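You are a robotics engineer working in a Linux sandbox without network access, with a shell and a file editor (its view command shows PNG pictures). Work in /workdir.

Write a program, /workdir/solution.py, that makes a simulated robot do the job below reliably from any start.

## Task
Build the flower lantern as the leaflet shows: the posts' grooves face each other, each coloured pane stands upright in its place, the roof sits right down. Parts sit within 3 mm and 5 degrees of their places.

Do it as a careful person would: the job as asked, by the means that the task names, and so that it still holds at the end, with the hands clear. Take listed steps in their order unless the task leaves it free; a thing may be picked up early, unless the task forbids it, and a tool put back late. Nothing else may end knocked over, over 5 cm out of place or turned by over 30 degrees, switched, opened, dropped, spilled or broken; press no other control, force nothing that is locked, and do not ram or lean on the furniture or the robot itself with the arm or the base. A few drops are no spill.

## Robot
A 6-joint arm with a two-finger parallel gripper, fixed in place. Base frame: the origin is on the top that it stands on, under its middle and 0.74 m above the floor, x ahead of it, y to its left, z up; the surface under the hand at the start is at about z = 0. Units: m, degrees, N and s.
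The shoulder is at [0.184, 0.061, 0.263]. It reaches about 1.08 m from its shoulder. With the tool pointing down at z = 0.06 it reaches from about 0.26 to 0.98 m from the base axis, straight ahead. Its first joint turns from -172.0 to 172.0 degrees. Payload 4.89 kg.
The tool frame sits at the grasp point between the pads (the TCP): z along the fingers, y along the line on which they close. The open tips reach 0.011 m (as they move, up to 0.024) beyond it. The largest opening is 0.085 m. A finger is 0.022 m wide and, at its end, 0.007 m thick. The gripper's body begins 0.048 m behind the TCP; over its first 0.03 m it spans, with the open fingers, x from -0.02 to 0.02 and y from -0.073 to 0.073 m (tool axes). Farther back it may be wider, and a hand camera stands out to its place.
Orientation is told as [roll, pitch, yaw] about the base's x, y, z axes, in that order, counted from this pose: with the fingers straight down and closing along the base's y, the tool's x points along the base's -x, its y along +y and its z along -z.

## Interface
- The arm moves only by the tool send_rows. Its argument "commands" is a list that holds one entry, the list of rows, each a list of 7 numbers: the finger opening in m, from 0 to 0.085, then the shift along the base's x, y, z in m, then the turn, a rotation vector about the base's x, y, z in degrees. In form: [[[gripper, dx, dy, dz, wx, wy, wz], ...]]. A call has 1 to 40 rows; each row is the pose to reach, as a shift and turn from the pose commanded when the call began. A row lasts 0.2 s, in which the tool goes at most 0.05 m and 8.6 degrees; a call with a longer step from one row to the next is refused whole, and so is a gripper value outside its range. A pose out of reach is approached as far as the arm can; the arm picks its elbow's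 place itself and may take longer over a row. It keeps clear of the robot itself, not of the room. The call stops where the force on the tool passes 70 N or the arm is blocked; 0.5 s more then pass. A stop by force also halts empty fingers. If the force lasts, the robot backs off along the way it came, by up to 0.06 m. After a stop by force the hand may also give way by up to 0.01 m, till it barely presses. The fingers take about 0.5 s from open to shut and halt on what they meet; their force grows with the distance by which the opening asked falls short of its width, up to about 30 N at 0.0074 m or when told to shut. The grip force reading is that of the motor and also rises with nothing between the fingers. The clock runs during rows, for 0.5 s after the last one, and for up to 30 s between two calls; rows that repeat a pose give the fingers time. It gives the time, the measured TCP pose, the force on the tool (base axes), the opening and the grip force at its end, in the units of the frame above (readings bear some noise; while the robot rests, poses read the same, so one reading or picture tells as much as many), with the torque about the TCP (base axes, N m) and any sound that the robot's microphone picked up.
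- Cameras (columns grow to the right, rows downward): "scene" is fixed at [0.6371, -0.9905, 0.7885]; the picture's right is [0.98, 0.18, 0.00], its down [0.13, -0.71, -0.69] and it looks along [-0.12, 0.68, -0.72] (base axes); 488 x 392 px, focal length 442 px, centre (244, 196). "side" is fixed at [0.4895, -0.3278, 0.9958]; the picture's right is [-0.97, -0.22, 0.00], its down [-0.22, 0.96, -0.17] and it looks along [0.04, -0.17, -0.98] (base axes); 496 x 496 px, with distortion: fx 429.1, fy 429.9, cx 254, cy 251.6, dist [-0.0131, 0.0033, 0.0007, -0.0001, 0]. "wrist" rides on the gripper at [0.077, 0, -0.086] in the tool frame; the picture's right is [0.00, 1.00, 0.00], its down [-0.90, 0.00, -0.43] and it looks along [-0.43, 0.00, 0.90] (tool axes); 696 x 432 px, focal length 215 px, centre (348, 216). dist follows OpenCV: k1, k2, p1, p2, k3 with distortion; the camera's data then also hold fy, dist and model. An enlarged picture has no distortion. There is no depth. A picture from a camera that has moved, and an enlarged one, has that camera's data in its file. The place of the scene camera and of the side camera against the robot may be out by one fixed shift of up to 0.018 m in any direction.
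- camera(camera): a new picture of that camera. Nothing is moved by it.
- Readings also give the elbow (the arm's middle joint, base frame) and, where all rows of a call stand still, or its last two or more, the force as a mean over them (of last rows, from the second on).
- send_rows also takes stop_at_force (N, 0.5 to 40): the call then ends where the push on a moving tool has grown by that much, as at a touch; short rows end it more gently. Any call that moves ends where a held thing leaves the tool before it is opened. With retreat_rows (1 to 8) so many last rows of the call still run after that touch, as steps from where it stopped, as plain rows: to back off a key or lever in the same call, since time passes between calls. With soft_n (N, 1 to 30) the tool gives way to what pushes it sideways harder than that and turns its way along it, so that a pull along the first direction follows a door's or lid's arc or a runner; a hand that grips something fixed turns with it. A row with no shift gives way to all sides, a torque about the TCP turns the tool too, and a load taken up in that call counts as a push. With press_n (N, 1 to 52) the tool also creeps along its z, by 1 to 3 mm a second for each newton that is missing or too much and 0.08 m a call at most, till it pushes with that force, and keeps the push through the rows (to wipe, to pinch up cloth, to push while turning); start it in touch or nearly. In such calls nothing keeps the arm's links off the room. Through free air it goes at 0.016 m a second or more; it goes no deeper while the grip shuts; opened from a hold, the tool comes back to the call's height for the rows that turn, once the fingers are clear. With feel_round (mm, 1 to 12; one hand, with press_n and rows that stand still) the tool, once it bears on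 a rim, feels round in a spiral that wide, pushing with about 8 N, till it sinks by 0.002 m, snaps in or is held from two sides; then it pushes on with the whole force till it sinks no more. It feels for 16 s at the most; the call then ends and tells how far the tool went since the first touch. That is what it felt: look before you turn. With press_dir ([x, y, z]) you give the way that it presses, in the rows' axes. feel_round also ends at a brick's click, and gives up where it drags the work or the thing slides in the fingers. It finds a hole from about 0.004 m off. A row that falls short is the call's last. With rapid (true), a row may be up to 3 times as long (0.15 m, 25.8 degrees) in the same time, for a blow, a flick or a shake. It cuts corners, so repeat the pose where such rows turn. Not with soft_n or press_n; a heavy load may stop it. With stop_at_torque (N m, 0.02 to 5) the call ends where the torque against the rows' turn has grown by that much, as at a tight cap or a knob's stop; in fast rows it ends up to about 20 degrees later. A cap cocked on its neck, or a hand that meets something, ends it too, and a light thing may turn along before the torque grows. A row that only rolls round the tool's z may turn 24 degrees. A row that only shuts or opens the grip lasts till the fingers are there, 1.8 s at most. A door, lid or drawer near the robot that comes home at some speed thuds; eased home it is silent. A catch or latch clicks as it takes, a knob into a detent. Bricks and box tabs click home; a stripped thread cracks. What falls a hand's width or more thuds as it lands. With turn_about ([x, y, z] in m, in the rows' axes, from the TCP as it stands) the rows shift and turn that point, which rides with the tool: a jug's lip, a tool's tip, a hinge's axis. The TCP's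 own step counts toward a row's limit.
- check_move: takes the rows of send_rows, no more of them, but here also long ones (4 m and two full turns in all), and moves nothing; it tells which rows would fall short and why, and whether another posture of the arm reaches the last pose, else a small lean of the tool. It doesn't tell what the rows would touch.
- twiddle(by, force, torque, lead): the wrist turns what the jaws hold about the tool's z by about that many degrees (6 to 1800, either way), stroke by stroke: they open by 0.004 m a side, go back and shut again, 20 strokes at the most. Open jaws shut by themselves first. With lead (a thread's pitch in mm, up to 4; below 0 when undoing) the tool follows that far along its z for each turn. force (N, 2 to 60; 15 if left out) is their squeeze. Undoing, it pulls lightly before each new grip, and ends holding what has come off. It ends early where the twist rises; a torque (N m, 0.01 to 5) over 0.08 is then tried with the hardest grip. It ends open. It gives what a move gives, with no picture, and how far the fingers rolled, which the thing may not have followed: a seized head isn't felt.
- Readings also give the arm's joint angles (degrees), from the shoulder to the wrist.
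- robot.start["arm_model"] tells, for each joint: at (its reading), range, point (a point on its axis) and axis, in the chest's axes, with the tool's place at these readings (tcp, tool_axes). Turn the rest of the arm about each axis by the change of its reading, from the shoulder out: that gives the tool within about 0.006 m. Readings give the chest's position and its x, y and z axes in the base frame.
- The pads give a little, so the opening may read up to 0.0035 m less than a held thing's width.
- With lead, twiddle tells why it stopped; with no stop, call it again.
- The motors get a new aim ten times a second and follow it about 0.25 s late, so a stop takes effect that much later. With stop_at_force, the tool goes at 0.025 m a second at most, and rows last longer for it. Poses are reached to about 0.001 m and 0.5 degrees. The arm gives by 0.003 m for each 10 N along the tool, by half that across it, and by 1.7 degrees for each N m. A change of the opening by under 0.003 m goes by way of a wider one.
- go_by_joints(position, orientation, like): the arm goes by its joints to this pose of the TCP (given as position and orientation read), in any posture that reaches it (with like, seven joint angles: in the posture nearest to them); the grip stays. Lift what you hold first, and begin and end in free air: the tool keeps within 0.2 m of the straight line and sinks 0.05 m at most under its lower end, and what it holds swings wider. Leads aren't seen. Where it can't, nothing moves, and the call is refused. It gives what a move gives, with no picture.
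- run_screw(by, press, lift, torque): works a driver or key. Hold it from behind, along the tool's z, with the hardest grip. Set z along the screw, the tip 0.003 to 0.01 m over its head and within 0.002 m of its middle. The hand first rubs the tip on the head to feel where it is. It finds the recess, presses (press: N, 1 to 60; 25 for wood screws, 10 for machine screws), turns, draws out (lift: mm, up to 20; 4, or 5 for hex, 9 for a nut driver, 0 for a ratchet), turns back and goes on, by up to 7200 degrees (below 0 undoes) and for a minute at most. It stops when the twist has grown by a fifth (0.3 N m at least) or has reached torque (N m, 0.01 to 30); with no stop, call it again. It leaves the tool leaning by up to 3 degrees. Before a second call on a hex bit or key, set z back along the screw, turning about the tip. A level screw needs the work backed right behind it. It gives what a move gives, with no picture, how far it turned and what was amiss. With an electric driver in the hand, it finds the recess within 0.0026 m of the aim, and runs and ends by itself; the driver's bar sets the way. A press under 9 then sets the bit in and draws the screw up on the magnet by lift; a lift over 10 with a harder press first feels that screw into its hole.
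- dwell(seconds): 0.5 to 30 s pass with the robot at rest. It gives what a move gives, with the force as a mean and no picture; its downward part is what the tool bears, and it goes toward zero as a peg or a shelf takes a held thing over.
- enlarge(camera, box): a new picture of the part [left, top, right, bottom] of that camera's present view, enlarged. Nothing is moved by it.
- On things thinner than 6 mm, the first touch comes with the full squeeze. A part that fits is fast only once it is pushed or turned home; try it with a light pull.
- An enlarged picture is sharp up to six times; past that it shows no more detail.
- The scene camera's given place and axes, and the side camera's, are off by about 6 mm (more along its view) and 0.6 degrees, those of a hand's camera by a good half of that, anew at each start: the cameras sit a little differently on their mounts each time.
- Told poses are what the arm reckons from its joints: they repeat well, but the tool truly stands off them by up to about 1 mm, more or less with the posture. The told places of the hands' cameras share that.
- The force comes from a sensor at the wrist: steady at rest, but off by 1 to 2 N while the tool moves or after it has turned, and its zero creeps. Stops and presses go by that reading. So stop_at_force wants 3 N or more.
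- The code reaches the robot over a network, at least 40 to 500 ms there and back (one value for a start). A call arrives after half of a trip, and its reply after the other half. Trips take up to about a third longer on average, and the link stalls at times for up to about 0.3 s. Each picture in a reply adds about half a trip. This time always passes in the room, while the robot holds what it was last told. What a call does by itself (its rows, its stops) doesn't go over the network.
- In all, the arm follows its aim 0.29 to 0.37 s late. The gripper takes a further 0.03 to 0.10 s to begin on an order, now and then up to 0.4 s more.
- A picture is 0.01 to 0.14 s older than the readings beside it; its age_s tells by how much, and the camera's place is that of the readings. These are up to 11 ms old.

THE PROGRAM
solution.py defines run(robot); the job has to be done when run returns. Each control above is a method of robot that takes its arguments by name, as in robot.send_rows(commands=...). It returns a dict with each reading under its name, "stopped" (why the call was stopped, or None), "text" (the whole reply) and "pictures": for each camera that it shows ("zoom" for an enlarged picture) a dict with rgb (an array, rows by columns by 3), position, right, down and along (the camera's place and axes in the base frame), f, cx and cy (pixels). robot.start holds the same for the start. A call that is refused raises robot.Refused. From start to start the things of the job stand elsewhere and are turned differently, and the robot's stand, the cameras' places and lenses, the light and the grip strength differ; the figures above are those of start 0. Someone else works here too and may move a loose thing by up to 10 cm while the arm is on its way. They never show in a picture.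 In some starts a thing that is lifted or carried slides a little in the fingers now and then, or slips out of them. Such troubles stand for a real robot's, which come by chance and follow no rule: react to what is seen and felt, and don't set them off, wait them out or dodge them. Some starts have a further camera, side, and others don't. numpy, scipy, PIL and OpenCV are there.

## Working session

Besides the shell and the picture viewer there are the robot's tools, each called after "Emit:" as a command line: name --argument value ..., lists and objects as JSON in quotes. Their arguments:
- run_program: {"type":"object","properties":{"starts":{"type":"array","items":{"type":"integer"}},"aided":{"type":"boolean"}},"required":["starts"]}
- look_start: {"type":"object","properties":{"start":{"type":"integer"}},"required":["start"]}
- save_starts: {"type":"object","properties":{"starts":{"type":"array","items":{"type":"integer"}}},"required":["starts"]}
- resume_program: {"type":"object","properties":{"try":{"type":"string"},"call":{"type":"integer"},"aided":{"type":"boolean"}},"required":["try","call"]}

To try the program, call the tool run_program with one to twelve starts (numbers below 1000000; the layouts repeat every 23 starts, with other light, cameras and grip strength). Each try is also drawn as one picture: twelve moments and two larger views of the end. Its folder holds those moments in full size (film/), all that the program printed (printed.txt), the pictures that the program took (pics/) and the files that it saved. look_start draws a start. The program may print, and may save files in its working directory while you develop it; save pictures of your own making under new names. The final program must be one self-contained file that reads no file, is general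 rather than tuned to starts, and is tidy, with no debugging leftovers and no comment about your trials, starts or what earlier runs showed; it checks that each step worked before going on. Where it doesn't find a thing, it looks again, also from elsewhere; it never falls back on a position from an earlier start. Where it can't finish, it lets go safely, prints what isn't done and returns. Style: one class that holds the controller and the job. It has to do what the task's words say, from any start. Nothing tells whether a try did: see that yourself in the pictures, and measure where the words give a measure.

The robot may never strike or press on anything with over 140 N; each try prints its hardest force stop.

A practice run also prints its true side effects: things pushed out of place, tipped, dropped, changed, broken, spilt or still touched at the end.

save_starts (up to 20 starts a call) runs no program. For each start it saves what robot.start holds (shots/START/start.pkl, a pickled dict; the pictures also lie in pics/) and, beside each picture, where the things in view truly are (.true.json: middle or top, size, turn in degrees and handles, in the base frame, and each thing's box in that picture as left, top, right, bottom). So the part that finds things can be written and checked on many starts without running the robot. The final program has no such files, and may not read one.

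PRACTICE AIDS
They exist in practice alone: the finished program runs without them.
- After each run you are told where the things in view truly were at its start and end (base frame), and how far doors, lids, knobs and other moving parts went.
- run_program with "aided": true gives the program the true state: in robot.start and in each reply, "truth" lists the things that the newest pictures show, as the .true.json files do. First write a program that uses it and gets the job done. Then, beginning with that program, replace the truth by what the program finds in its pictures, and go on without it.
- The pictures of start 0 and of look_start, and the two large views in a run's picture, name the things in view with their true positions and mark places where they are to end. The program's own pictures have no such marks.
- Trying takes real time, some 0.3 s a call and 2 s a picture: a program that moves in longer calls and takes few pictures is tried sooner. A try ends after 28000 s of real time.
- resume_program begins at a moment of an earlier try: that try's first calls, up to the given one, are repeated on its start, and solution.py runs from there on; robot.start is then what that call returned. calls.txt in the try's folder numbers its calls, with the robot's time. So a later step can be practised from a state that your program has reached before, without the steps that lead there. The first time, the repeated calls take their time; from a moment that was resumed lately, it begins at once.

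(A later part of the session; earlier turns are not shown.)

Emit:
run_program --starts '[394,395,396,397,398,399,400,404,405,406,409,411]'

```text
start 394: the program ran to its end; ended at 458 s after 306 calls; force stops 0; side effects: none; picture: runs/035_start394/film.png
truly, at the start (base frame, m): lantern post middle [0.3, -0.358, 0.08], turned 45.0 degrees; lantern post middle [0.342, -0.4, 0.08], turned -45.0 degrees; lantern post middle [0.346, -0.312, 0.08], turned -135.0 degrees; lantern post middle [0.388, -0.354, 0.08], turned 135.0 degrees; pink flower pane middle [0.682, -0.598, 0.067], turned -45.0 degrees; yellow flower pane middle [0.604, -0.676, 0.067], turned -45.0 degrees; green flower pane middle [0.721, -0.559, 0.067], turned -45.0 degrees; blue flower pane middle [0.643, -0.637, 0.067], turned -45.0 degrees; battery candle middle [0.534, -0.663, 0.033], turned -76.0 degrees; lantern roof middle [0.482, -0.31, 0.038], turned -45.0 degrees; lantern base middle [0.491, -0.499, 0.029], turned -45.0 degrees; lantern work board middle [0.53, -0.46, 0.017], turned -45.0 degrees; lantern leaflet middle [0.742, -0.274, 0.133], turned -44.0 degrees
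truly, at the end (base frame, m): lantern post middle [0.491, -0.56, 0.095], turned 44.0 degrees; lantern post middle [0.43, -0.499, 0.095], turned -45.0 degrees; lantern post middle [0.491, -0.438, 0.095], turned -135.0 degrees; lantern post middle [0.552, -0.499, 0.095], turned 135.0 degrees; pink flower pane middle [0.46, -0.529, 0.098], turned -45.0 degrees; yellow flower pane middle [0.522, -0.529, 0.098], turned -135.0 degrees; green flower pane middle [0.521, -0.468, 0.098], turned -45.0 degrees; blue flower pane middle [0.461, -0.469, 0.098], turned -135.0 degrees; battery candle middle [0.49, -0.499, 0.067], turned -91.0 degrees; lantern roof middle [0.49, -0.499, 0.182], turned -45.0 degrees; lantern base middle [0.491, -0.499, 0.029], turned -45.0 degrees; lantern work board middle [0.53, -0.46, 0.017], turned -45.0 degrees
The lantern is built.

start 395: the program ran to its end; ended at 520 s after 331 calls; force stops 0; side effects: none; picture: runs/035_start395/film.png
truly, at the start (base frame, m): lantern post middle [0.335, -0.322, 0.08], turned 45.0 degrees; lantern post middle [0.378, -0.365, 0.08], turned -45.0 degrees; lantern post middle [0.381, -0.276, 0.08], turned -135.0 degrees; lantern post middle [0.424, -0.319, 0.08], turned 135.0 degrees; pink flower pane middle [0.717, -0.563, 0.067], turned -45.0 degrees; yellow flower pane middle [0.639, -0.641, 0.067], turned -45.0 degrees; green flower pane middle [0.756, -0.524, 0.067], turned -45.0 degrees; blue flower pane middle [0.678, -0.602, 0.067], turned -45.0 degrees; battery candle middle [0.414, -0.626, 0.024], turned -138.0 degrees; lantern roof middle [0.517, -0.275, 0.038], turned -45.0 degrees; lantern base middle [0.526, -0.464, 0.029], turned -45.0 degrees; lantern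 work board middle [0.565, -0.425, 0.017], turned -45.0 degrees
truly, at the end (base frame, m): lantern post middle [0.526, -0.524, 0.095], turned 45.0 degrees; lantern post middle [0.465, -0.464, 0.095], turned -45.0 degrees; lantern post middle [0.526, -0.403, 0.095], turned -135.0 degrees; lantern post middle [0.587, -0.464, 0.095], turned 135.0 degrees; pink flower pane middle [0.496, -0.494, 0.098], turned -45.0 degrees; yellow flower pane middle [0.556, -0.494, 0.098], turned -135.0 degrees; green flower pane middle [0.556, -0.433, 0.098], turned -44.0 degrees; blue flower pane middle [0.497, -0.433, 0.098], turned -135.0 degrees; battery candle middle [0.526, -0.463, 0.067], turned -138.0 degrees; lantern roof middle [0.527, -0.464, 0.182], turned -45.0 degrees; lantern base middle [0.526, -0.464, 0.029], turned -45.0 degrees; lantern work board middle [0.565, -0.425, 0.017], turned -45.0 degrees
post: it slipped out of the fingers
The lantern is built.

start 396: the program ran to its end; ended at 623 s after 345 calls; force stops 0; side effects: none; picture: runs/035_start396/film.png
truly, at the start (base frame, m): lantern post middle [0.3, -0.358, 0.08], turned 45.0 degrees; lantern post middle [0.342, -0.4, 0.08], turned -45.0 degrees; lantern post middle [0.346, -0.312, 0.08], turned -135.0 degrees; lantern post middle [0.388, -0.354, 0.08], turned 135.0 degrees; pink flower pane middle [0.682, -0.598, 0.067], turned -45.0 degrees; yellow flower pane middle [0.604, -0.676, 0.067], turned -45.0 degrees; green flower pane middle [0.721, -0.559, 0.067], turned -45.0 degrees; blue flower pane middle [0.643, -0.637, 0.067], turned -45.0 degrees; battery candle middle [0.347, -0.71, 0.024], turned -130.0 degrees; lantern roof middle [0.482, -0.31, 0.038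], turned -45.0 degrees; lantern leaflet middle [0.684, -0.232, 0.133], turned -46.0 degrees
truly, at the end (base frame, m): lantern post middle [0.491, -0.56, 0.095], turned 45.0 degrees; lantern post middle [0.43, -0.499, 0.095], turned -45.0 degrees; lantern post middle [0.491, -0.438, 0.095], turned -135.0 degrees; lantern post middle [0.552, -0.499, 0.095], turned 135.0 degrees; pink flower pane middle [0.46, -0.529, 0.098], turned -45.0 degrees; yellow flower pane middle [0.522, -0.53, 0.098], turned -135.0 degrees; green flower pane middle [0.521, -0.468, 0.098], turned -45.0 degrees; blue flower pane middle [0.46, -0.469, 0.098], turned -135.0 degrees; battery candle middle [0.491, -0.499, 0.067], turned -131.0 degrees; lantern roof middle [0.491, -0.499, 0.182], turned -45.0 degrees; lantern base middle [0.491, -0.499, 0.029], turned -45.0 degrees; lantern work board middle [0.53, -0.46, 0.017], turned -45.0 degrees
The lantern is built.

start 397: the program ran to its end; ended at 508 s after 306 calls; force stops 0; side effects: none; picture: runs/035_start397/film.png
truly, at the start (base frame, m): lantern post middle [0.371, -0.287, 0.08], turned 45.0 degrees; lantern post middle [0.413, -0.33, 0.08], turned -45.0 degrees; lantern post middle [0.416, -0.241, 0.08], turned -135.0 degrees; lantern post middle [0.459, -0.284, 0.08], turned 135.0 degrees; pink flower pane middle [0.752, -0.528, 0.067], turned -45.0 degrees; yellow flower pane middle [0.675, -0.605, 0.067], turned -45.0 degrees; green flower pane middle [0.791, -0.489, 0.067], turned -45.0 degrees; blue flower pane middle [0.713, -0.566, 0.067], turned -45.0 degrees; battery candle middle [0.787, -0.617, 0.033], turned 0.0 degrees; lantern roof middle [0.552, -0.24, 0.038], turned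 -45.0 degrees; lantern base middle [0.561, -0.429, 0.029], turned -45.0 degrees
truly, at the end (base frame, m): lantern post middle [0.561, -0.49, 0.095], turned 44.0 degrees; lantern post middle [0.5, -0.428, 0.095], turned -45.0 degrees; lantern post middle [0.561, -0.368, 0.095], turned -135.0 degrees; lantern post middle [0.622, -0.429, 0.095], turned 135.0 degrees; pink flower pane middle [0.531, -0.459, 0.098], turned -45.0 degrees; yellow flower pane middle [0.592, -0.459, 0.098], turned -135.0 degrees; green flower pane middle [0.591, -0.399, 0.098], turned -45.0 degrees; blue flower pane middle [0.531, -0.398, 0.098], turned -135.0 degrees; battery candle middle [0.561, -0.429, 0.067], turned -1.0 degrees; lantern roof middle [0.562, -0.429, 0.182], turned -45.0 degrees; lantern base middle [0.561, -0.429, 0.029], turned -45.0 degrees; lantern work board middle [0.6, -0.39, 0.017], turned -45.0 degrees
The lantern is built.

start 398: the program ran to its end; ended at 478 s after 309 calls; force stops 0; side effects: none; picture: runs/035_start398/film.png
truly, at the start (base frame, m): lantern post middle [0.264, -0.393, 0.08], turned 45.0 degrees; lantern post middle [0.307, -0.436, 0.08], turned -45.0 degrees; lantern post middle [0.31, -0.347, 0.08], turned -135.0 degrees; lantern post middle [0.353, -0.39, 0.08], turned 135.0 degrees; pink flower pane middle [0.646, -0.634, 0.067], turned -45.0 degrees; yellow flower pane middle [0.568, -0.711, 0.067], turned -45.0 degrees; green flower pane middle [0.685, -0.595, 0.067], turned -45.0 degrees; blue flower pane middle [0.607, -0.672, 0.067], turned -45.0 degrees; battery candle middle [0.6, -0.577, 0.033], turned -45.0 degrees; lantern roof middle [0.446, -0.346, 0.038], turned -45.0 degrees
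truly, at the end (base frame, m): lantern post middle [0.455, -0.596, 0.095], turned 45.0 degrees; lantern post middle [0.394, -0.535, 0.095], turned -45.0 degrees; lantern post middle [0.455, -0.474, 0.095], turned -134.0 degrees; lantern post middle [0.516, -0.535, 0.095], turned 135.0 degrees; pink flower pane middle [0.425, -0.565, 0.098], turned -45.0 degrees; yellow flower pane middle [0.486, -0.565, 0.098], turned -135.0 degrees; green flower pane middle [0.486, -0.504, 0.098], turned -45.0 degrees; blue flower pane middle [0.425, -0.505, 0.098], turned -135.0 degrees; battery candle middle [0.455, -0.535, 0.067], turned -46.0 degrees; lantern roof middle [0.456, -0.535, 0.182], turned -45.0 degrees; lantern base middle [0.455, -0.535, 0.029], turned -45.0 degrees; lantern work board middle [0.494, -0.496, 0.017], turned -45.0 degrees; lantern leaflet middle [0.706, -0.314, 0.133], turned -46.0 degrees
The lantern is built.

start 399: the program ran to its end; ended at 462 s after 306 calls; force stops 0; side effects: none; picture: runs/035_start399/film.png
truly, at the start (base frame, m): lantern post middle [0.335, -0.252, 0.08], turned 45.0 degrees; lantern post middle [0.378, -0.294, 0.08], turned -45.0 degrees; lantern post middle [0.381, -0.206, 0.08], turned -135.0 degrees; lantern post middle [0.424, -0.248, 0.08], turned 135.0 degrees; pink flower pane middle [0.717, -0.492, 0.067], turned -45.0 degrees; yellow flower pane middle [0.639, -0.57, 0.067], turned -45.0 degrees; green flower pane middle [0.756, -0.453, 0.067], turned -45.0 degrees; blue flower pane middle [0.678, -0.531, 0.067], turned -45.0 degrees; battery candle middle [0.609, -0.635, 0.028], turned 95.0 degrees; lantern roof middle [0.517, -0.204, 0.038], turned -45.0 degrees;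 lantern leaflet middle [0.744, -0.136, 0.133], turned -44.0 degrees; lantern base middle [0.526, -0.393, 0.029], turned -45.0 degrees; lantern work board middle [0.565, -0.354, 0.017], turned -45.0 degrees
truly, at the end (base frame, m): lantern post middle [0.526, -0.454, 0.095], turned 45.0 degrees; lantern post middle [0.465, -0.393, 0.095], turned -45.0 degrees; lantern post middle [0.526, -0.332, 0.095], turned -135.0 degrees; lantern post middle [0.587, -0.393, 0.095], turned 135.0 degrees; pink flower pane middle [0.496, -0.423, 0.098], turned -45.0 degrees; yellow flower pane middle [0.557, -0.423, 0.098], turned -135.0 degrees; green flower pane middle [0.557, -0.363, 0.098], turned -45.0 degrees; blue flower pane middle [0.496, -0.362, 0.098], turned -135.0 degrees; battery candle middle [0.526, -0.393, 0.067], turned 93.0 degrees; lantern roof middle [0.526, -0.393, 0.182], turned -45.0 degrees; lantern base middle [0.526, -0.393, 0.029], turned -45.0 degrees; lantern work board middle [0.565, -0.354, 0.017], turned -45.0 degrees
The lantern is built.

start 400: the program ran to its end; ended at 494 s after 306 calls; force stops 0; side effects: none; picture: runs/035_start400/film.png
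truly, at the start (base frame, m): lantern post middle [0.3, -0.358, 0.08], turned 45.0 degrees; lantern post middle [0.342, -0.4, 0.08], turned -45.0 degrees; lantern post middle [0.346, -0.312, 0.08], turned -135.0 degrees; lantern post middle [0.388, -0.354, 0.08], turned 135.0 degrees; pink flower pane middle [0.682, -0.598, 0.067], turned -45.0 degrees; yellow flower pane middle [0.604, -0.676, 0.067], turned -45.0 degrees; green flower pane middle [0.721, -0.559, 0.067], turned -45.0 degrees; blue flower pane middle [0.643, -0.637, 0.067], turned -45.0 degrees; battery candle middle [0.63, -0.486, 0.033], turned 41.0 degrees; lantern roof middle [0.43, -0.263, 0.038], turned -33.0 degrees; lantern base middle [0.491, -0.499, 0.029], turned -45.0 degrees; lantern work board middle [0.53, -0.46, 0.017], turned -45.0 degrees
truly, at the end (base frame, m): lantern post middle [0.491, -0.56, 0.095], turned 45.0 degrees; lantern post middle [0.43, -0.499, 0.095], turned -45.0 degrees; lantern post middle [0.491, -0.438, 0.095], turned -135.0 degrees; lantern post middle [0.552, -0.499, 0.095], turned 135.0 degrees; pink flower pane middle [0.461, -0.53, 0.098], turned -45.0 degrees; yellow flower pane middle [0.521, -0.53, 0.098], turned -135.0 degrees; green flower pane middle [0.521, -0.469, 0.098], turned -45.0 degrees; blue flower pane middle [0.461, -0.469, 0.098], turned -135.0 degrees; battery candle middle [0.491, -0.5, 0.067], turned 42.0 degrees; lantern roof middle [0.491, -0.499, 0.182], turned -45.0 degrees; lantern base middle [0.491, -0.499, 0.029], turned -45.0 degrees; lantern work board middle [0.53, -0.46, 0.017], turned -45.0 degrees
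The lantern is built.

start 404: the program ran to its end; ended at 466 s after 310 calls; force stops 0; side effects: none; picture: runs/035_start404/film.png
truly, at the start (base frame, m): lantern post middle [0.371, -0.216, 0.08], turned 45.0 degrees; lantern post middle [0.413, -0.259, 0.08], turned -45.0 degrees; lantern post middle [0.416, -0.17, 0.08], turned -135.0 degrees; lantern post middle [0.459, -0.213, 0.08], turned 135.0 degrees; pink flower pane middle [0.752, -0.457, 0.067], turned -45.0 degrees; yellow flower pane middle [0.675, -0.535, 0.067], turned -45.0 degrees; green flower pane middle [0.791, -0.418, 0.067], turned -45.0 degrees; blue flower pane middle [0.713, -0.496, 0.067], turned -45.0 degrees; battery candle middle [0.621, -0.578, 0.028], turned -35.0 degrees; lantern roof middle [0.552, -0.169, 0.038], turned -45.0 degrees; lantern base middle [0.561, -0.358, 0.029], turned -45.0 degrees; lantern work board middle [0.6, -0.319, 0.017], turned -45.0 degrees
truly, at the end (base frame, m): lantern post middle [0.562, -0.419, 0.095], turned 44.0 degrees; lantern post middle [0.501, -0.358, 0.095], turned -45.0 degrees; lantern post middle [0.562, -0.297, 0.095], turned -135.0 degrees; lantern post middle [0.622, -0.358, 0.095], turned 135.0 degrees; pink flower pane middle [0.531, -0.388, 0.098], turned -45.0 degrees; yellow flower pane middle [0.593, -0.388, 0.098], turned -135.0 degrees; green flower pane middle [0.592, -0.327, 0.098], turned -45.0 degrees; blue flower pane middle [0.531, -0.327, 0.098], turned -135.0 degrees; battery candle middle [0.562, -0.357, 0.067], turned -34.0 degrees; lantern roof middle [0.561, -0.358, 0.182], turned -45.0 degrees; lantern base middle [0.561, -0.358, 0.029], turned -45.0 degrees; lantern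 work board middle [0.6, -0.319, 0.017], turned -45.0 degrees
The lantern is built.

start 405: the program ran to its end; ended at 463 s after 307 calls; force stops 0; side effects: none; picture: runs/035_start405/film.png
truly, at the start (base frame, m): lantern post middle [0.371, -0.287, 0.08], turned 45.0 degrees; lantern post middle [0.413, -0.33, 0.08], turned -45.0 degrees; lantern post middle [0.416, -0.241, 0.08], turned -135.0 degrees; lantern post middle [0.459, -0.284, 0.08], turned 135.0 degrees; pink flower pane middle [0.752, -0.528, 0.067], turned -45.0 degrees; yellow flower pane middle [0.675, -0.605, 0.067], turned -45.0 degrees; green flower pane middle [0.791, -0.489, 0.067], turned -45.0 degrees; blue flower pane middle [0.713, -0.566, 0.067], turned -45.0 degrees; battery candle middle [0.374, -0.351, 0.033], turned -40.0 degrees; lantern roof middle [0.552, -0.24, 0.038], turned -45.0 degrees; lantern leaflet middle [0.767, -0.157, 0.133], turned -45.0 degrees
truly, at the end (base frame, m): lantern post middle [0.562, -0.489, 0.095], turned 45.0 degrees; lantern post middle [0.501, -0.429, 0.095], turned -45.0 degrees; lantern post middle [0.562, -0.368, 0.095], turned -135.0 degrees; lantern post middle [0.622, -0.428, 0.095], turned 135.0 degrees; pink flower pane middle [0.531, -0.459, 0.098], turned -45.0 degrees; yellow flower pane middle [0.593, -0.459, 0.098], turned -135.0 degrees; green flower pane middle [0.591, -0.398, 0.098], turned -45.0 degrees; blue flower pane middle [0.532, -0.398, 0.098], turned -135.0 degrees; battery candle middle [0.562, -0.428, 0.067], turned -100.0 degrees; lantern roof middle [0.562, -0.429, 0.182], turned -44.0 degrees; lantern base middle [0.562, -0.428, 0.029], turned -45.0 degrees; lantern work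 board middle [0.6, -0.39, 0.017], turned -45.0 degrees
The lantern is built.

start 406: the program ran to its end; ended at 20 s after 14 calls; force stops 0; side effects: none; picture: runs/035_start406/film.png
truly, at the start (base frame, m): lantern post middle [0.3, -0.358, 0.08], turned 45.0 degrees; lantern post middle [0.342, -0.4, 0.08], turned -45.0 degrees; lantern post middle [0.346, -0.312, 0.08], turned -135.0 degrees; lantern post middle [0.388, -0.354, 0.08], turned 135.0 degrees; pink flower pane middle [0.682, -0.598, 0.067], turned -45.0 degrees; yellow flower pane middle [0.604, -0.676, 0.067], turned -45.0 degrees; green flower pane middle [0.721, -0.559, 0.067], turned -45.0 degrees; blue flower pane middle [0.643, -0.637, 0.067], turned -45.0 degrees; battery candle middle [0.684, -0.716, 0.033], turned 168.0 degrees; lantern roof middle [0.482, -0.31, 0.038], turned -45.0 degrees; lantern base middle [0.491, -0.499, 0.029], turned -45.0 degrees
truly, at the end (base frame, m): lantern post middle [0.3, -0.358, 0.08], turned 45.0 degrees; lantern post middle [0.342, -0.4, 0.08], turned -45.0 degrees; lantern post middle [0.346, -0.312, 0.08], turned -135.0 degrees; lantern post middle [0.388, -0.354, 0.08], turned 135.0 degrees; pink flower pane middle [0.682, -0.598, 0.067], turned -45.0 degrees; yellow flower pane middle [0.604, -0.676, 0.067], turned -45.0 degrees; green flower pane middle [0.721, -0.559, 0.067], turned -45.0 degrees; blue flower pane middle [0.643, -0.637, 0.067], turned -45.0 degrees; battery candle middle [0.684, -0.716, 0.033], turned 168.0 degrees; lantern roof middle [0.482, -0.31, 0.038], turned -45.0 degrees
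Not done, because the work board is nowhere to be seen. Still to be fitted: all parts.

start 409: the program ran to its end; ended at 502 s after 306 calls; force stops 0; side effects: none; picture: runs/035_start409/film.png
truly, at the start (base frame, m): lantern post middle [0.335, -0.322, 0.08], turned 45.0 degrees; lantern post middle [0.378, -0.365, 0.08], turned -45.0 degrees; lantern post middle [0.381, -0.276, 0.08], turned -135.0 degrees; lantern post middle [0.424, -0.319, 0.08], turned 135.0 degrees; pink flower pane middle [0.717, -0.563, 0.067], turned -45.0 degrees; yellow flower pane middle [0.639, -0.641, 0.067], turned -45.0 degrees; green flower pane middle [0.756, -0.524, 0.067], turned -45.0 degrees; blue flower pane middle [0.678, -0.602, 0.067], turned -45.0 degrees; battery candle middle [0.494, -0.592, 0.028], turned -67.0 degrees; lantern roof middle [0.517, -0.275, 0.038], turned -45.0 degrees
truly, at the end (base frame, m): lantern post middle [0.526, -0.525, 0.095], turned 45.0 degrees; lantern post middle [0.465, -0.464, 0.095], turned -45.0 degrees; lantern post middle [0.526, -0.403, 0.095], turned -135.0 degrees; lantern post middle [0.587, -0.464, 0.095], turned 135.0 degrees; pink flower pane middle [0.495, -0.494, 0.098], turned -45.0 degrees; yellow flower pane middle [0.557, -0.494, 0.098], turned -135.0 degrees; green flower pane middle [0.557, -0.433, 0.098], turned -45.0 degrees; blue flower pane middle [0.496, -0.433, 0.098], turned -135.0 degrees; battery candle middle [0.527, -0.464, 0.067], turned -68.0 degrees; lantern roof middle [0.526, -0.463, 0.182], turned -45.0 degrees; lantern base middle [0.526, -0.464, 0.029], turned -45.0 degrees; lantern work board middle [0.565, -0.425, 0.017], turned -45.0 degrees
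The lantern is built.

start 411: the program ran to its end; ended at 576 s after 309 calls; force stops 0; side effects: none; picture: runs/035_start411/film.png
truly, at the start (base frame, m): lantern post middle [0.371, -0.287, 0.08], turned 45.0 degrees; lantern post middle [0.413, -0.33, 0.08], turned -45.0 degrees; lantern post middle [0.416, -0.241, 0.08], turned -135.0 degrees; lantern post middle [0.459, -0.284, 0.08], turned 135.0 degrees; pink flower pane middle [0.752, -0.528, 0.067], turned -45.0 degrees; yellow flower pane middle [0.675, -0.605, 0.067], turned -45.0 degrees; green flower pane middle [0.791, -0.489, 0.067], turned -45.0 degrees; blue flower pane middle [0.713, -0.566, 0.067], turned -45.0 degrees; battery candle middle [0.783, -0.403, 0.033], turned -12.0 degrees; lantern roof middle [0.552, -0.24, 0.038], turned -45.0 degrees; lantern base middle [0.561, -0.429, 0.029], turned -45.0 degrees; lantern work board middle [0.6, -0.39, 0.017], turned -45.0 degrees; lantern leaflet middle [0.786, -0.188, 0.133], turned -45.0 degrees
truly, at the end (base frame, m): lantern post middle [0.562, -0.489, 0.095], turned 45.0 degrees; lantern post middle [0.5, -0.429, 0.095], turned -45.0 degrees; lantern post middle [0.561, -0.368, 0.095], turned -135.0 degrees; lantern post middle [0.622, -0.429, 0.095], turned 135.0 degrees; pink flower pane middle [0.531, -0.459, 0.098], turned -45.0 degrees; yellow flower pane middle [0.592, -0.459, 0.098], turned -135.0 degrees; green flower pane middle [0.591, -0.398, 0.098], turned -45.0 degrees; blue flower pane middle [0.531, -0.398, 0.098], turned -135.0 degrees; battery candle middle [0.562, -0.429, 0.067], turned -72.0 degrees; lantern roof middle [0.561, -0.429, 0.182], turned -45.0 degrees; lantern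 base middle [0.561, -0.429, 0.029], turned -45.0 degrees; lantern work board middle [0.6, -0.39, 0.017], turned -45.0 degrees
The lantern is built.
```

```bash
cd /workdir && ls runs | tail -15 && ls runs/035_start406 runs/035_start406/pics && cat runs/035_start406/printed.txt && cat runs/035_start406/calls.txt | cut -c1-200
```

```text
033_start90019
033_start987659
034_start90019
035_start394
035_start395
035_start396
035_start397
035_start398
035_start399
035_start400
035_start404
035_start405
035_start406
035_start409
035_start411
runs/035_start406:
calls.txt
film
film.png
pics
printed.txt
solution.py

runs/035_start406/pics:
000_scene.json
000_scene.png
000_side.json
000_side.png
000_wrist.json
000_wrist.png
005_scene.json
005_scene.png
006_wrist.json
006_wrist.png
009_scene.json
009_scene.png
010_wrist.json
010_wrist.png
013_scene.json
013_scene.png
014_wrist.json
014_wrist.png
Not done, because the work board is nowhere to be seen. Still to be fitted: all parts.
1 2.5 s send_rows
2 5.1 s send_rows
3 7.7 s send_rows
4 8.0 s camera
5 8.6 s camera
6 11.0 s send_rows
7 12.9 s send_rows
8 13.2 s camera
9 13.7 s camera
10 16.3 s send_rows
11 17.5 s send_rows
12 17.8 s camera
13 18.3 s camera
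14 19.8 s send_rows
```

```bash
cd /workdir && wc -l src/*.py && cat src/60_job.py
```

```text
  133 src/10_geom.py
   87 src/20_shapes.py
  142 src/30_vision.py
  169 src/40_search.py
  156 src/50_arm.py
  621 src/60_job.py
 1308 total

# ---------------------------------------------------------------- the job

SLIDING = doubt(1.5, 1.5, 0.1, 0, 0, 0.7)
RETREAT = ((0, 0), (0.02, 0), (0.04, 0), (0.04, 0.035), (0.04, 0.08))  # the open hand's way: off the part, and up
SEARCH_PATTERN = MM * np.array([0 * X, 1.2 * X, -1.2 * X, 1.2 * Y, -1.2 * Y, 2.2 * X, -2.2 * X])


class LanternBuilder:
    """A step that goes wrong raises RuntimeError and is tried again; LookupError ends the job."""

    def __init__(self, robot):
        self.robot = robot
        self.held = self.grip = self.grip_index = self.mount = self.base = None
        self.things, self.parts = [], []
        self.room = [self.add(name, np.eye(4), colour, shape) for name, colour, shape in (
            ("board", "mat", BOARD), ("stand, rack and rail", "wood", FITTINGS), ("leaflet", "cream", LEAFLET),
            ("table", None, TABLE), ("wall", None, WALL))]
        self.board, self.fittings, self.leaflet, self.table = self.room[:4]
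        self.opening = WIDEST
        self.read(robot.start)
        self.aim = self.tool

    # ------------------------------------------------------------ moving

    def read(self, reply):
        axes = Rotation.from_euler("xyz", reply["orientation"], degrees=True).as_matrix()
        self.tool, self.width = pose_of(reply["position"], axes) @ DOWN, reply["gripper_width"]
        if self.held:
            self.held.pose = self.tool @ inverse(self.grip)

    def send(self, poses, **options):
        """Moves through the poses; tells whether the last was reached."""
        for first in range(0, len(poses), 30):
            batch = poses[first:first + 30]
            rows = np.c_[np.full(len(batch), self.opening), batch[:, :3, 3] - self.aim[:3, 3],
                         turn_between(self.aim, batch)]
            width = self.width
            reply = self.robot.send_rows(commands=[rows.tolist()], **options)
            self.read(reply)
            halted = reply["stopped"] or "out of reach" in reply["text"]
            self.aim = self.tool if halted else batch[-1]
            if self.held and ("left the tool" in reply["text"] or self.width < 0.4 * width):
                self.held.lost, self.held = True, None
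                raise RuntimeError("it slipped out of the fingers")
            if halted:
                return False
        return True

    def set_fingers(self, opening):
        self.opening = float(np.clip(opening, 0, WIDEST))
        self.send(np.array([self.aim] * 3))

    def feel(self, goal, force=8.0, step=0.004):
        """Moves slowly to the goal; tells whether it got there without meeting anything."""
        return self.send(route(self.aim, goal, step, 2), stop_at_force=force)

    def obstacles(self, *ignored):
        return boxes_of(without(self.present(), self.held, *ignored))

    def room_at(self, tools):
        """The least distance from the hand, the arm and what is held to anything else."""
        obstacles, hand = self.obstacles(), hand_shape(self.width, max(self.opening - self.width, 0) / 2)
        room = np.minimum(shape_gaps(tools, hand, obstacles).min(1), arm_gaps(tools, obstacles))
        for sag in (0, 0.02) if self.held else ():
            load = shift(z=-sag) @ tools @ inverse(self.grip)
            room = np.minimum(room, shape_gaps(load, self.held.shape, obstacles).min(1))
        return room

    def travel(self, goal):
        """Goes straight up, across at the least height that clears everything, and straight down."""
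        lowest = (max if any(thing.lost for thing in self.things) else min)(self.aim[2, 3], goal[2, 3])
        for height in lowest + np.arange(0, 0.4, 0.01):
            start, end = (within_reach(shift(z=max(height - pose[2, 3], 0)) @ pose) for pose in (self.aim, goal))
            if self.room_at(np.r_[[start], route(start, end, 0.015)]).min() > 0.02:
                corners = [self.aim, start, end, goal]
                legs = [route(a, b) for a, b in zip(corners, corners[1:]) if not np.allclose(a, b, atol=1e-4)]
                if not self.send(np.concatenate(legs + [[goal]])):
                    raise RuntimeError("the arm was stopped on its way")
                return
        raise RuntimeError("there is no clear way")

    def glide(self, *position):
        """Moves straight to the position without turning the hand."""
        self.send(route(self.aim, within_reach(pose_of(position, self.aim[:3, :3]))))

    def rise(self, height):
        self.glide(*self.aim[:2, 3], max(height, self.aim[2, 3]))

    # ------------------------------------------------------------ seeing

    def lantern(self):
        """The base and the fitted parts, which go wherever it goes."""
        fitted = [part for part in self.parts if part.fitted]
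        for part in fitted:
            part.pose, part.lost = self.base.pose @ part.place, self.base.lost
        return [self.base, *fitted]

    def present(self):
        """The things whose places are known."""
        self.lantern()
        return [thing for thing in self.things if not thing.lost]

    def whole(self, thing):
        return self.lantern() if thing is self.base else [thing]

    def hand_view(self, picture):
        return view_of(picture, self.mount, [Record(pose=self.tool, shape=hand_shape(self.width))])

    def snap(self, points, margin=0.015):
        """A picture from the hand's camera, enlarged to just show the points."""
        local = carried(inverse(self.tool @ HAND_CAMERA @ self.mount.pose), points)
        wide = self.robot.start["pictures"]["wrist"]
        size = np.array(np.shape(wide["rgb"])[1::-1])
        pixels = np.concatenate([(local[:, :2] + side) / np.maximum(local[:, 2:], 0.03) for side in (margin, -margin)])
        pixels = np.clip(pixels * wide["f"] + [wide["cx"], wide["cy"]], 0, size)
        half = size / 2 * max((np.ptp(pixels, axis=0) / size).max(), 1 / 6)
        middle = np.clip((pixels.min(0) + pixels.max(0)) / 2, half, size - half)
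        box = np.rint(np.r_[middle - half, middle + half]).astype(int).tolist()
        return self.hand_view(self.robot.enlarge(camera="wrist", box=box)["pictures"]["zoom"])

    def face(self, middle, lean=(0, 0), distance=0.26, yaw=None):
        """Brings the camera to look at a point, from as many degrees toward the board's x and y as the arm can."""
        wanted = np.cross(Z, self.board.pose[:3, :2] @ lean)
        heading = arm_at(pose_of(middle) @ DOWN).heading
        yaw = stance_of(self.aim)[6] if yaw is None else yaw + stance_of(self.board.pose @ DOWN)[6]
        share, out, swing, back = np.array(list(itertools.product(
            (1, 0.6, 0.3), (0, 8, 16, 24, 32), (0, -30, 30, -60, 60, -90, 90), (0, 0.04, 0.08, 0.14)))).T
        yaws = np.clip((yaw + swing - heading + 180) % 360 - 180, -135, 135) + heading
        leans = np.outer(share, wanted) + np.outer(out, outward(middle))
        tools = tool_at(np.c_[np.tile(middle, (len(out), 1)), leans, yaws])
        sight = unit(Z + (0.2 if self.held else -0.12) * X)  # past the fingers and what they hold
        tools = tools @ pose_of(-HAND_CAMERA[:3, 3] - np.outer(distance + back, sight))
        cost = 4 * (1 - share) + out / 10 + np.abs(swing) / 50 + back / 0.05
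        cost[~arm_at(tools).able | (self.room_at(tools) < 0.03) | (tools[:, 2, 3] < 0.17)] = np.inf
        if np.isinf(cost.min()):
            raise RuntimeError("there is no place to look from")
        self.travel(tools[cost.argmin()])

    def look(self, points, *where):
        """Faces the points and takes their picture."""
        self.face((points.min(0) + points.max(0)) / 2, *where)
        view = self.snap(points)
        if self.held:
            view.screens.append(Record(pose=self.held.pose, shape=self.held.shape))
        return view

    def survey(self, middle, reach, distance, leans):
        """Pictures of a patch of the table from several sides."""
        corners = middle * [1, 1, 0] + block((-1.4, 1.4), (-1, 1), (0,)) * reach @ self.board.pose[:3, :3].T
        if not self.held:
            self.opening = WIDEST
        return [self.look(corners, lean, distance, 90) for lean in leans]

    def measure(self, thing, views, spread, lenience=0.65):
        """Fits a resting thing to the views; gives how well its edges and colour then match.

        Shade and glare spoil colours, so the edges alone count for as much as the lenience says."""
        group = self.whole(thing)
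        others = group[1:] + without(self.present(), self.held, *group)
        support = fit(views, group, [freedom(group, spread)], [thing, *others])
        thing.pose = levelled(thing.pose)
        return support * np.clip(colour_share(views, thing, others) / 0.55, lenience, 1)

    def best_pose(self, thing, poses, views, spread):
        """Fits the thing from each of the poses, keeps the best and gives its score."""
        results = []
        for thing.pose in poses:
            results.append((self.measure(thing, views, spread), thing.pose))
        score, thing.pose = max(results, key=lambda result: result[0])
        return score

    def recognise(self, thing, views):
        """Fits a thing that is about where it is thought to be, and tells which way round it is."""
        tilt = 0.2 if thing is self.base else 3
        self.measure(thing, views, doubt(4, 4, tilt, tilt, tilt, 12 if thing.kind == "post" else 3))
        ways = thing.pose[None]
        if thing is not self.base:
            middle = pose_of(thing.shape.middles[0])
            ways = thing.pose @ middle @ tilts(0, 180) @ inverse(middle)
            if abs(thing.pose[2, 2]) > 0.9:
                ways = ways[ways[:, 2, 2] > 0]
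            elif thing.kind == "pane":
                ways = ways[[int(leaf_height(views, thing, without(self.present(), thing)) > 0)]]
        if thing.kind == "post":
            ways = np.concatenate(ways[:, None] @ turns_of(4))
        thing.sure = self.best_pose(thing, ways, views, doubt(0.5, 0.5, 1, 0.3, 0.3, 3)) > 0.4
        thing.lost = not thing.sure
        if thing.kind == "candle":
            thing.pose = most_like(thing.pose @ turns_of(360), self.board.pose)
        if thing.kind == "pane":
            sunk = -shape_gaps(thing.pose[None], thing.shape, boxes_of([self.board, self.table])).min()
            thing.pose = shift(z=sunk * (abs(sunk) < 0.0018)) @ thing.pose
        return thing.sure

    def inspect(self, thing):
        points = corners_of(*self.whole(thing))
        return self.recognise(thing, [self.look(points, lean) for lean in ((-22, -10), (22, -10), (0, 20))])

    def guesses(self, thing, views, middle, seed=0):
        """Poses at which the views seem to show the thing, best first."""
        others, found = without(self.present(), thing), []
        twins = [other for other in others if other.kind == thing.kind]
        solids = boxes_of([self.board, self.table, self.leaflet, *twins])
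        maps, random = [clues(view, thing, others) for view in views], np.random.default_rng(seed)
        poses = likely_poses(views, maps, thing, others, solids, middle, random)
        for haunt in thing.haunts:
            poses += [haunt, *leaning_poses(views, maps, thing.shape, haunt, random)]
        for thing.pose in poses:
            score = self.measure(thing, views, doubt(2, 2, 2, 3, 3, 6), 0 if thing.kind == "pane" else 0.45)
            if score > 0.25 and depth_in(solids, thing.pose[None], thing.shape)[0] < 0.009:
                found.append((score, thing.pose))
        return distinct([pose for _, pose in sorted(found, key=lambda guess: -guess[0])], thing.shape)

    def find(self, thing):
        """Makes sure of a thing's pose: looks where it should be, round there, then over the board and beside it."""
        if not thing.lost and (thing.sure or self.inspect(thing)):
            return
        for seed, middle in enumerate(2 * [thing.pose[:3, 3], *carried(self.board.pose, SEARCH_AREAS)]):
            views = self.survey(middle, 0.17, 0.42, ((-18, -12), (18, -12), (18, 12), (-18, 12)))
            for pose in self.guesses(thing, views, middle, seed)[:2]:
                thing.pose, thing.lost = pose, False
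                if self.inspect(thing):
                    return
        raise LookupError(f"the {thing.name} is nowhere to be seen")

    def find_base(self, like):
        """Of the base's four equal sides, that one counts as its back which is most like the given pose's."""
        self.find(self.base)
        self.base.pose = most_like(self.base.pose @ self.base.same, like)

    # ------------------------------------------------------------ taking stock

    def add(self, name, pose, colour, shape=None, kind=None):
        """Enters a thing in the model of the room; its haunts are poses to try first should it get lost."""
        thing = Record(name=name, pose=pose, colour=colour, kind=kind, lost=False, sure=False, fitted=False,
                       haunts=[], tries=0, failed_grips=[], **KINDS.get(kind, dict(shape=shape)))
        self.things.append(thing)
        return thing

    def add_panes(self, views):
        """Puts each colour in that slot of the rack where it shows."""
        slots = self.board.pose @ RACK_SLOTS
        shares = {colour: [colour_share(views, Record(pose=slot, shape=PANE, colour=colour), self.things)
                           for slot in slots] for colour in PANE_PLACES}
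        order = max(itertools.permutations(PANE_PLACES), key=lambda row: sum(shares[c][k] for k, c in enumerate(row)))
        return [self.add(f"{colour} pane", slots[order.index(colour)], colour, kind="pane") for colour in PANE_PLACES]

    def locate_board(self):
        """Finds the board, if need be from where the scene camera looks, and confirms it from above."""
        pictures = self.robot.start["pictures"]
        for height in (0.4, 0.45, 0.5):
            score, pose = find_board([view_of(picture, mount_for(picture)) for picture in pictures.values()])
            for thing in self.room:
                thing.pose = pose
            self.leaflet.pose = pose @ LEAFLET_PLACE
            self.rise(height)
            if score > 0.8:
                self.glide(*(pose @ shift(-0.15, -0.06))[:2, 3], self.aim[2, 3])
                self.face((pose @ shift(0, -0.06))[:3, 3], (0, -5), height + 0.12, 90)
            else:
                eye, sight = (np.array(pictures["scene"][key]) for key in ("position", "along"))
                self.glide(*(eye - sight * eye[2] / sight[2])[:2], self.aim[2, 3])
            pictures = {name: self.robot.camera(camera=name)["pictures"][name] for name in ("scene", "wrist")}
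            self.mount = mount_for(pictures["wrist"])
            views = [self.hand_view(pictures["wrist"])]
            freedoms = [freedom(self.room, doubt(12, 12, 0.1, 0.1, 0.1, 2)),
                        freedom([self.mount], doubt(1, 1, 4, 0.4, 0.4, 0.1))]
            if fit(views, [self.board, self.fittings], freedoms, self.room, 200) > 0.42:
< truncated lines 277-360 >
...inf):
                    best = Record(goal=goal, anchor=goal.anchor, place=goal.place @ same, entry=goal.entry, cost=cost,
                                  index=index, grip=part.grips.poses[index], width=part.grips.widths[index],
                                  rooms=(room[index], room_there[k]), tipped=min(norm(pose[2, :3] - target[2, :3]), 1))
        return best

    def seats_for(self, part):
        """The part's place; a pane that is held by its edges is let go higher up and slides home."""
        return [Record(anchor=self.base, place=shift(z=up) @ part.place, entry=part.entry - up, cost=100 * up)
                for up in ((0, 0.03, 0.045, 0.06, 0.075, 0.09) if part.kind == "pane" else (0,))]

    def rests_for(self, part):
        """Free places to set a part down for a better grip: upright, or else lying side on to the robot."""
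        places = [(slot, 0.02) for slot in RACK_SLOTS if part.kind == "pane"]
        for spot, rest, yaw in itertools.product(FREE_SPOTS, part.rests, turns_of(8)):
            if part.kind != "pane" or rest[2, 2] < 0.5:
                places.append((pose_of(spot) @ yaw @ shift(z=-carried(rest, part.shape.points)[:, 2].min()) @ rest, 0))
        goals = []
        for place, entry in places:
            pose = self.board.pose @ place
            cost = 4 * norm((pose - part.pose)[:2, 3])
            if place[2, 2] < 0.5:
                cost += 12 + 4 * abs(pose[:3, 2] @ unit(pose[:3, 3]))
            if shape_gaps(shift(z=entry + 0.01)[None] @ pose, part.shape, self.obstacles(part)).min() > 0.008:
                goals.append(Record(anchor=self.board, place=place, entry=entry, cost=cost))
        return sorted(goals, key=lambda goal: goal.cost)

    def plan_move(self, part):
        """The plan that takes the part to its place, or else to a rest, if possible one from which it gets there."""
        seats, rests, detours = self.seats_for(part), self.rests_for(part), []
        if not self.held and (plan := self.plan(part, part.pose, seats)):
            return plan
        while len(detours) < 16 and (plan := self.plan(part, part.pose, rests, keep_grip=bool(self.held))):
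            if self.plan(part, self.board.pose @ plan.place, seats):
                return plan
            detours.append(plan)
            rests = without(rests, plan.goal)
        return detours[part.tries % len(detours)] if detours else None

    def plan_drag(self, part):
        """The pose in which the shut fingertips bear on the part, and the shortest shift after which a grip fits."""
        halves, hand, ground = part.shape.halves[0], hand_shape(0), (self.board, self.table)
        spots = np.unique(block(*[(-0.75, 0, 0.75)] * 3) * (halves - halves.min()), axis=0) @ part.pose[:3, :3].T
        leans = np.r_[block((-15, 0, 15), (-15, 0, 15), (0,)), np.outer((30, 40, 50, 60), outward(part.pose[:3, 3]))]
        stances = np.array([[*spot, *lean, yaw] for spot in spots for lean in leans for yaw in range(0, 360, 15)])
        top = carried(part.pose, part.shape.middles)[0] + halves.min() * Z
        tools = pose_of(top) @ tool_at(stances) @ shift(z=-finger_reach(0))
        arm, others, goals = arm_at(tools), self.obstacles(part), self.seats_for(part) + self.rests_for(part)
        able = (arm.able & (np.abs(arm.twist) < 155) & (arm_gaps(tools, others) > 0.01)
                & (shape_gaps(tools, hand, boxes_of(ground))[:, 4:].min(1) > 0))
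        stances, tools, twist = stances[able], tools[able], arm.twist[able]
        snug = min(shape_gaps(part.pose[None], part.shape, others).min(), 0) - 0.004
        ways = (self.board.pose @ turns_of(24))[:, :3, 0]
        for length, way in itertools.product((0.03, 0.06, 0.09, 0.12, 0.16, 0.2) if able.any() else (), ways):
            path = pose_of(np.linspace(0, length, 6)[:, None] * way)
            blocked = shape_gaps(path @ part.pose, part.shape, others).min() < snug
            if blocked or not all(self.plan(part, step @ part.pose, goals) for step in path[-2:]):
                continue
            room = np.min([shape_gaps(step @ tools, hand, self.obstacles(part, *ground)) for step in path], axis=(0, 2))
            cost = (norm(stances[:, 3:6], axis=1) / 30 + (twist / 160) ** 4 - 100 * np.minimum(room, 0.01)
                    + 40 * norm(np.cross(stances[:, :3], way), axis=1) - 20 * stances[:, :3] @ way)
            cost[(room < 0.003) | ~arm_at(path[-1] @ tools).able | (arm_gaps(path[-1] @ tools, others) < 0.01)] = np.inf
            if np.isfinite(cost.min()):
                return tools[cost.argmin()], path[-1]
        raise LookupError(f"there is no way to move the {part.name}")

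    # ------------------------------------------------------------ handling parts

    def drag(self, part):
        """Draws a part that no grip fits out into the open."""
        tool, move = self.plan_drag(part)
        self.opening, part.sure = 0.0, False
        self.travel(within_reach(shift(z=0.06) @ tool))
        if self.feel(shift(z=0.006) @ tool, 5):
            self.feel(shift(z=-0.006) @ tool, 3, 0.0015)
        self.send(route(self.aim, move @ self.aim, 0.006), stop_at_force=14,
                  press_n=3 + part.tries, press_dir=[0, 0, -1])
        part.pose = pose_of((self.tool - tool)[:3, 3]) @ part.pose
        self.feel(within_reach(shift(z=0.04) @ self.aim), 20)

    def still_there(self, part, views):
        """Checks on the way down to a part that nobody has moved it, and refines its pose."""
        views.append(self.snap(corners_of(part)))
        pose = part.pose
        score = self.measure(part, views[-1:], doubt(1.5, 1.5, 1.5, 1, 1, 1))
        part.pose = pose
        if score < 0.35:
            raise RuntimeError("it is no longer where it was")
        self.measure(part, views, doubt(1, 1, 0.5, 0.1, 0.1, 0.7))

    def pick(self, part, plan):
        """Takes the part with the planned grip and lifts it a little."""
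        def tool(out):
            return pose_of(out * way_out(part.pose @ plan.grip)) @ part.pose @ plan.grip

        self.opening = min(plan.width + 0.006 + 1.6 * plan.rooms[0], WIDEST)
        views, part.sure, part.haunts = [], False, [part.pose, plan.anchor.pose @ plan.place]
        part.failed_grips.append(plan.grip)
        self.travel(within_reach(shift(z=0.06) @ tool(0.045)))
        self.still_there(part, views)
        if not self.feel(within_reach(tool(0.04)), step=0.005):
            raise RuntimeError("the hand met something")
        self.still_there(part, views)
        if self.feel(tool(0.006)):
            self.feel(pose_of((tool(0) - self.tool)[:3, 3]) @ self.aim, 5, 0.002)
        if norm((tool(0) - self.tool)[:3, 3]) > 0.003:
            raise RuntimeError("the hand met something")
        self.set_fingers(0)
        if not -0.004 < self.width - plan.width < 0.003 or self.width < 0.001:
            raise RuntimeError("the fingers missed it")
        self.held, self.grip, self.grip_index = part, plan.grip, plan.index
        if not self.feel(within_reach(shift(z=0.025) @ self.aim), 15):
            self.held = None
            raise RuntimeError("it is caught on something")
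        part.failed_grips.clear()

    def check_hold(self, plan):
        """Measures in the same pictures how far the held part has slid in the fingers, and where the base is.

        Tells whether the part's goal is still where it was thought to be."""
        part, lantern = self.held, self.lantern()
        points = corners_of(part)
        foot = points[points[:, 2] < points[:, 2].min() + 0.003]
        nearest = foot[norm(foot - (self.tool @ HAND_CAMERA)[:3, 3], axis=1).argmin()]
        views, support = [self.snap(np.r_[points, foot - 0.02 * Z], 0.01), self.snap(nearest[None], 0.025)], 1
        if plan.anchor is self.base:
            views.append(self.snap(corners_of(*lantern), 0.02))
            support = fit(views, lantern, [freedom(lantern, SLIDING)], self.present())
        closing = unit(self.tool[:3, 1] * [1, 1, 0])
        pivot = pose_of(self.tool[:3, 3], np.c_[np.cross(closing, Z), closing, Z])
        spread = doubt(0.6 + 3 * plan.tipped, 0.5, 1.5, 0.2, 0.2 + 2 * plan.tipped, 1.5 if part.kind == "roof" else 0.4)
        shape, trials = HELD_PANE if plan.width < 0.005 else part.shape, []
        starts = [(shift(z=-slide) @ self.tool @ inverse(plan.grip), 1, -slide) for slide in np.arange(0, 0.034, 0.003)]
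        if self.grip is not plan.grip:
            starts.append((part.pose, 0.35, 0.06))  # the last measurement stands unless another fits clearly better
        for pose, leeway, favour in starts:
            trial = Record(pose=pose, shape=shape)
            play = freedom([trial], leeway * spread, pivot)
            score = fit(views, [trial], [play], [trial, *without(self.present(), part)], 12)
            trials.append((score + favour, trial.pose))
        _, part.pose = max(trials, key=lambda result: result[0])
        self.grip = inverse(part.pose) @ self.tool
        return support > 0.42

    def put(self, part, plan):
        """Lowers the held part into its place, searching a little to the sides if it stands on the rim."""
        down = -plan.place[2, :3]
        foot = down[None] * (part.shape.points @ down).max()

        def above(height):
            return within_reach(shift(z=plan.entry + height) @ plan.anchor.pose @ plan.place @ self.grip)

        def miss(aside=(0, 0, 0)):
            return (carried(plan.anchor.pose @ plan.place, foot + aside) - carried(part.pose, foot))[0]

        def lower(height, aside=(0, 0, 0), force=5, step=0.004):
            return miss()[2] + height > 0 or self.feel(pose_of(miss(aside) + height * Z) @ self.aim, force, step)

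        self.travel(above(0.04))
        if not self.check_hold(plan):
            self.base.sure = False
            self.find_base(self.base.pose)
            self.travel(above(0.04))
            self.check_hold(plan)
        for aside in SEARCH_PATTERN:
            self.feel(pose_of(miss(aside) - miss()) @ above(0.02))
            lower(plan.entry + 0.011, aside)
            self.check_hold(plan)
            for height, step in zip((plan.entry + 0.003, plan.entry - 0.006, 0.003, -0.004), 2 * (0.004, 0.0015)):
                if not lower(height, aside * (height > 0.003), 5, step):
                    break
            if abs(miss()[2]) > 0.002:
                self.check_hold(plan)
            if 0.002 < -miss()[2] < plan.entry - 0.007:
                lower(-0.003, force=12, step=0.003)
            if -miss()[2] < np.clip(plan.entry / 2, 0.002, 0.015):
                return self.let_go(plan.width + 0.006 + 1.2 * plan.rooms[1])
            self.feel(above(0.03), 25)
        raise RuntimeError("it does not go into its place")

    def let_go(self, opening):
        self.held = None
        self.set_fingers(opening)
        self.feel(within_reach(pose_of(0.04 * way_out(self.aim)) @ self.aim), 15)

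    def seat_of(self, part):
        return most_like(self.base.pose @ part.place @ part.same, part.pose)

    def in_place(self, part):
        seat = self.seat_of(part)
        twist = turn_between(seat, part.pose)[:2 if part.kind == "candle" else 3]
        return norm((part.pose - seat)[:3, 3]) < 0.0026 and norm(twist) < 4

    def sits_right(self, part, views):
        """Whether the views show the part that was just let go in its place."""
        seat = self.seat_of(part)
        spread = doubt(0.2, 1.5, 2, 2, 0.5, 2) if part.kind == "pane" else doubt(1.5, 1.5, 2, 2, 2, 2)
        score = self.best_pose(part, [seat, shift(z=(part.pose - seat)[2, 3]) @ seat], views, spread)
        return score > 0.3 and self.in_place(part)

    def has_stayed(self, part, views):
        """Whether a part that was fitted earlier is still there; one that is all but hidden counts as there."""
        things, trial = self.present(), Record(pose=part.pose, shape=part.shape)
        if sum(len(outline(view, part, things)[0]) for view in views) < 50:
            return True
        play = freedom([trial], doubt(0.8, 0.8, 1, 1, 1, 1))
        return fit(views, [trial], [play], [trial, *without(things, part)]) > 0.35

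    def check_lantern(self, newest):
        """Looks whether the newest part is in its place, and if so the others too; in doubt, again from other sides."""
        earlier = [part for part in self.parts if part.fitted and newest.kind != "roof"]
        for leans in (((-12, -12), (12, 5)), ((15, -20), (-15, 15), (0, 0))):
            views = [self.look(corners_of(self.base, newest, *earlier), lean) for lean in leans]
            fit(views, self.lantern(), [freedom(self.lantern(), SLIDING)], self.present())
            newest.fitted = newest.fitted or self.sits_right(newest, views)
            if newest.fitted:
                for part in earlier:
                    part.fitted = self.has_stayed(part, views)
                earlier = [part for part in earlier if not part.fitted]
                if not earlier:
                    return

    def work_on(self, part):
        """One go at a part: it is put in its place, or else set down where it is easier to take."""
        if not self.held:
            self.find(part)
            part.fitted = self.in_place(part)
            if part.fitted:
                return
        plan = self.plan_move(part)
        if not plan:
            return self.withdraw() if self.held else self.drag(part)
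        if not self.held:
            self.pick(part, plan)
        self.put(part, plan)
        if plan.anchor is self.base:
            self.check_lantern(part)

    def withdraw(self):
        """Sets down anything that is still held, and lifts the hand clear."""
        with contextlib.suppress(RuntimeError):
            if self.held:
                self.feel(shift(z=-corners_of(self.held)[:, 2].min()) @ self.aim, 4)
                self.let_go(self.width + 0.015)
        self.rise(0.4)

    def build(self):
        """Does the job, always working on the first part that is not yet in its place."""
        try:
            self.take_stock()
            while part := next((part for part in self.parts if not part.fitted), None):
                part.tries += 1
                if part.tries > 12:
                    raise LookupError(f"the {part.name} could not be fitted")
                try:
                    self.work_on(part)
                except (RuntimeError, self.robot.Refused) as trouble:
                    print(f"{part.name}: {trouble}")
                    if not self.held:
                        self.let_go(max(self.opening, self.width + 0.008))
            print("The lantern is built.")
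        except (LookupError, RuntimeError, ValueError, self.robot.Refused) as trouble:
            left = ", ".join(part.name for part in self.parts if not part.fitted) or "all parts"
            print(f"Not done, because {trouble}. Still to be fitted: {left}.")
        self.withdraw()


def run(robot):
    LanternBuilder(robot).build()
```

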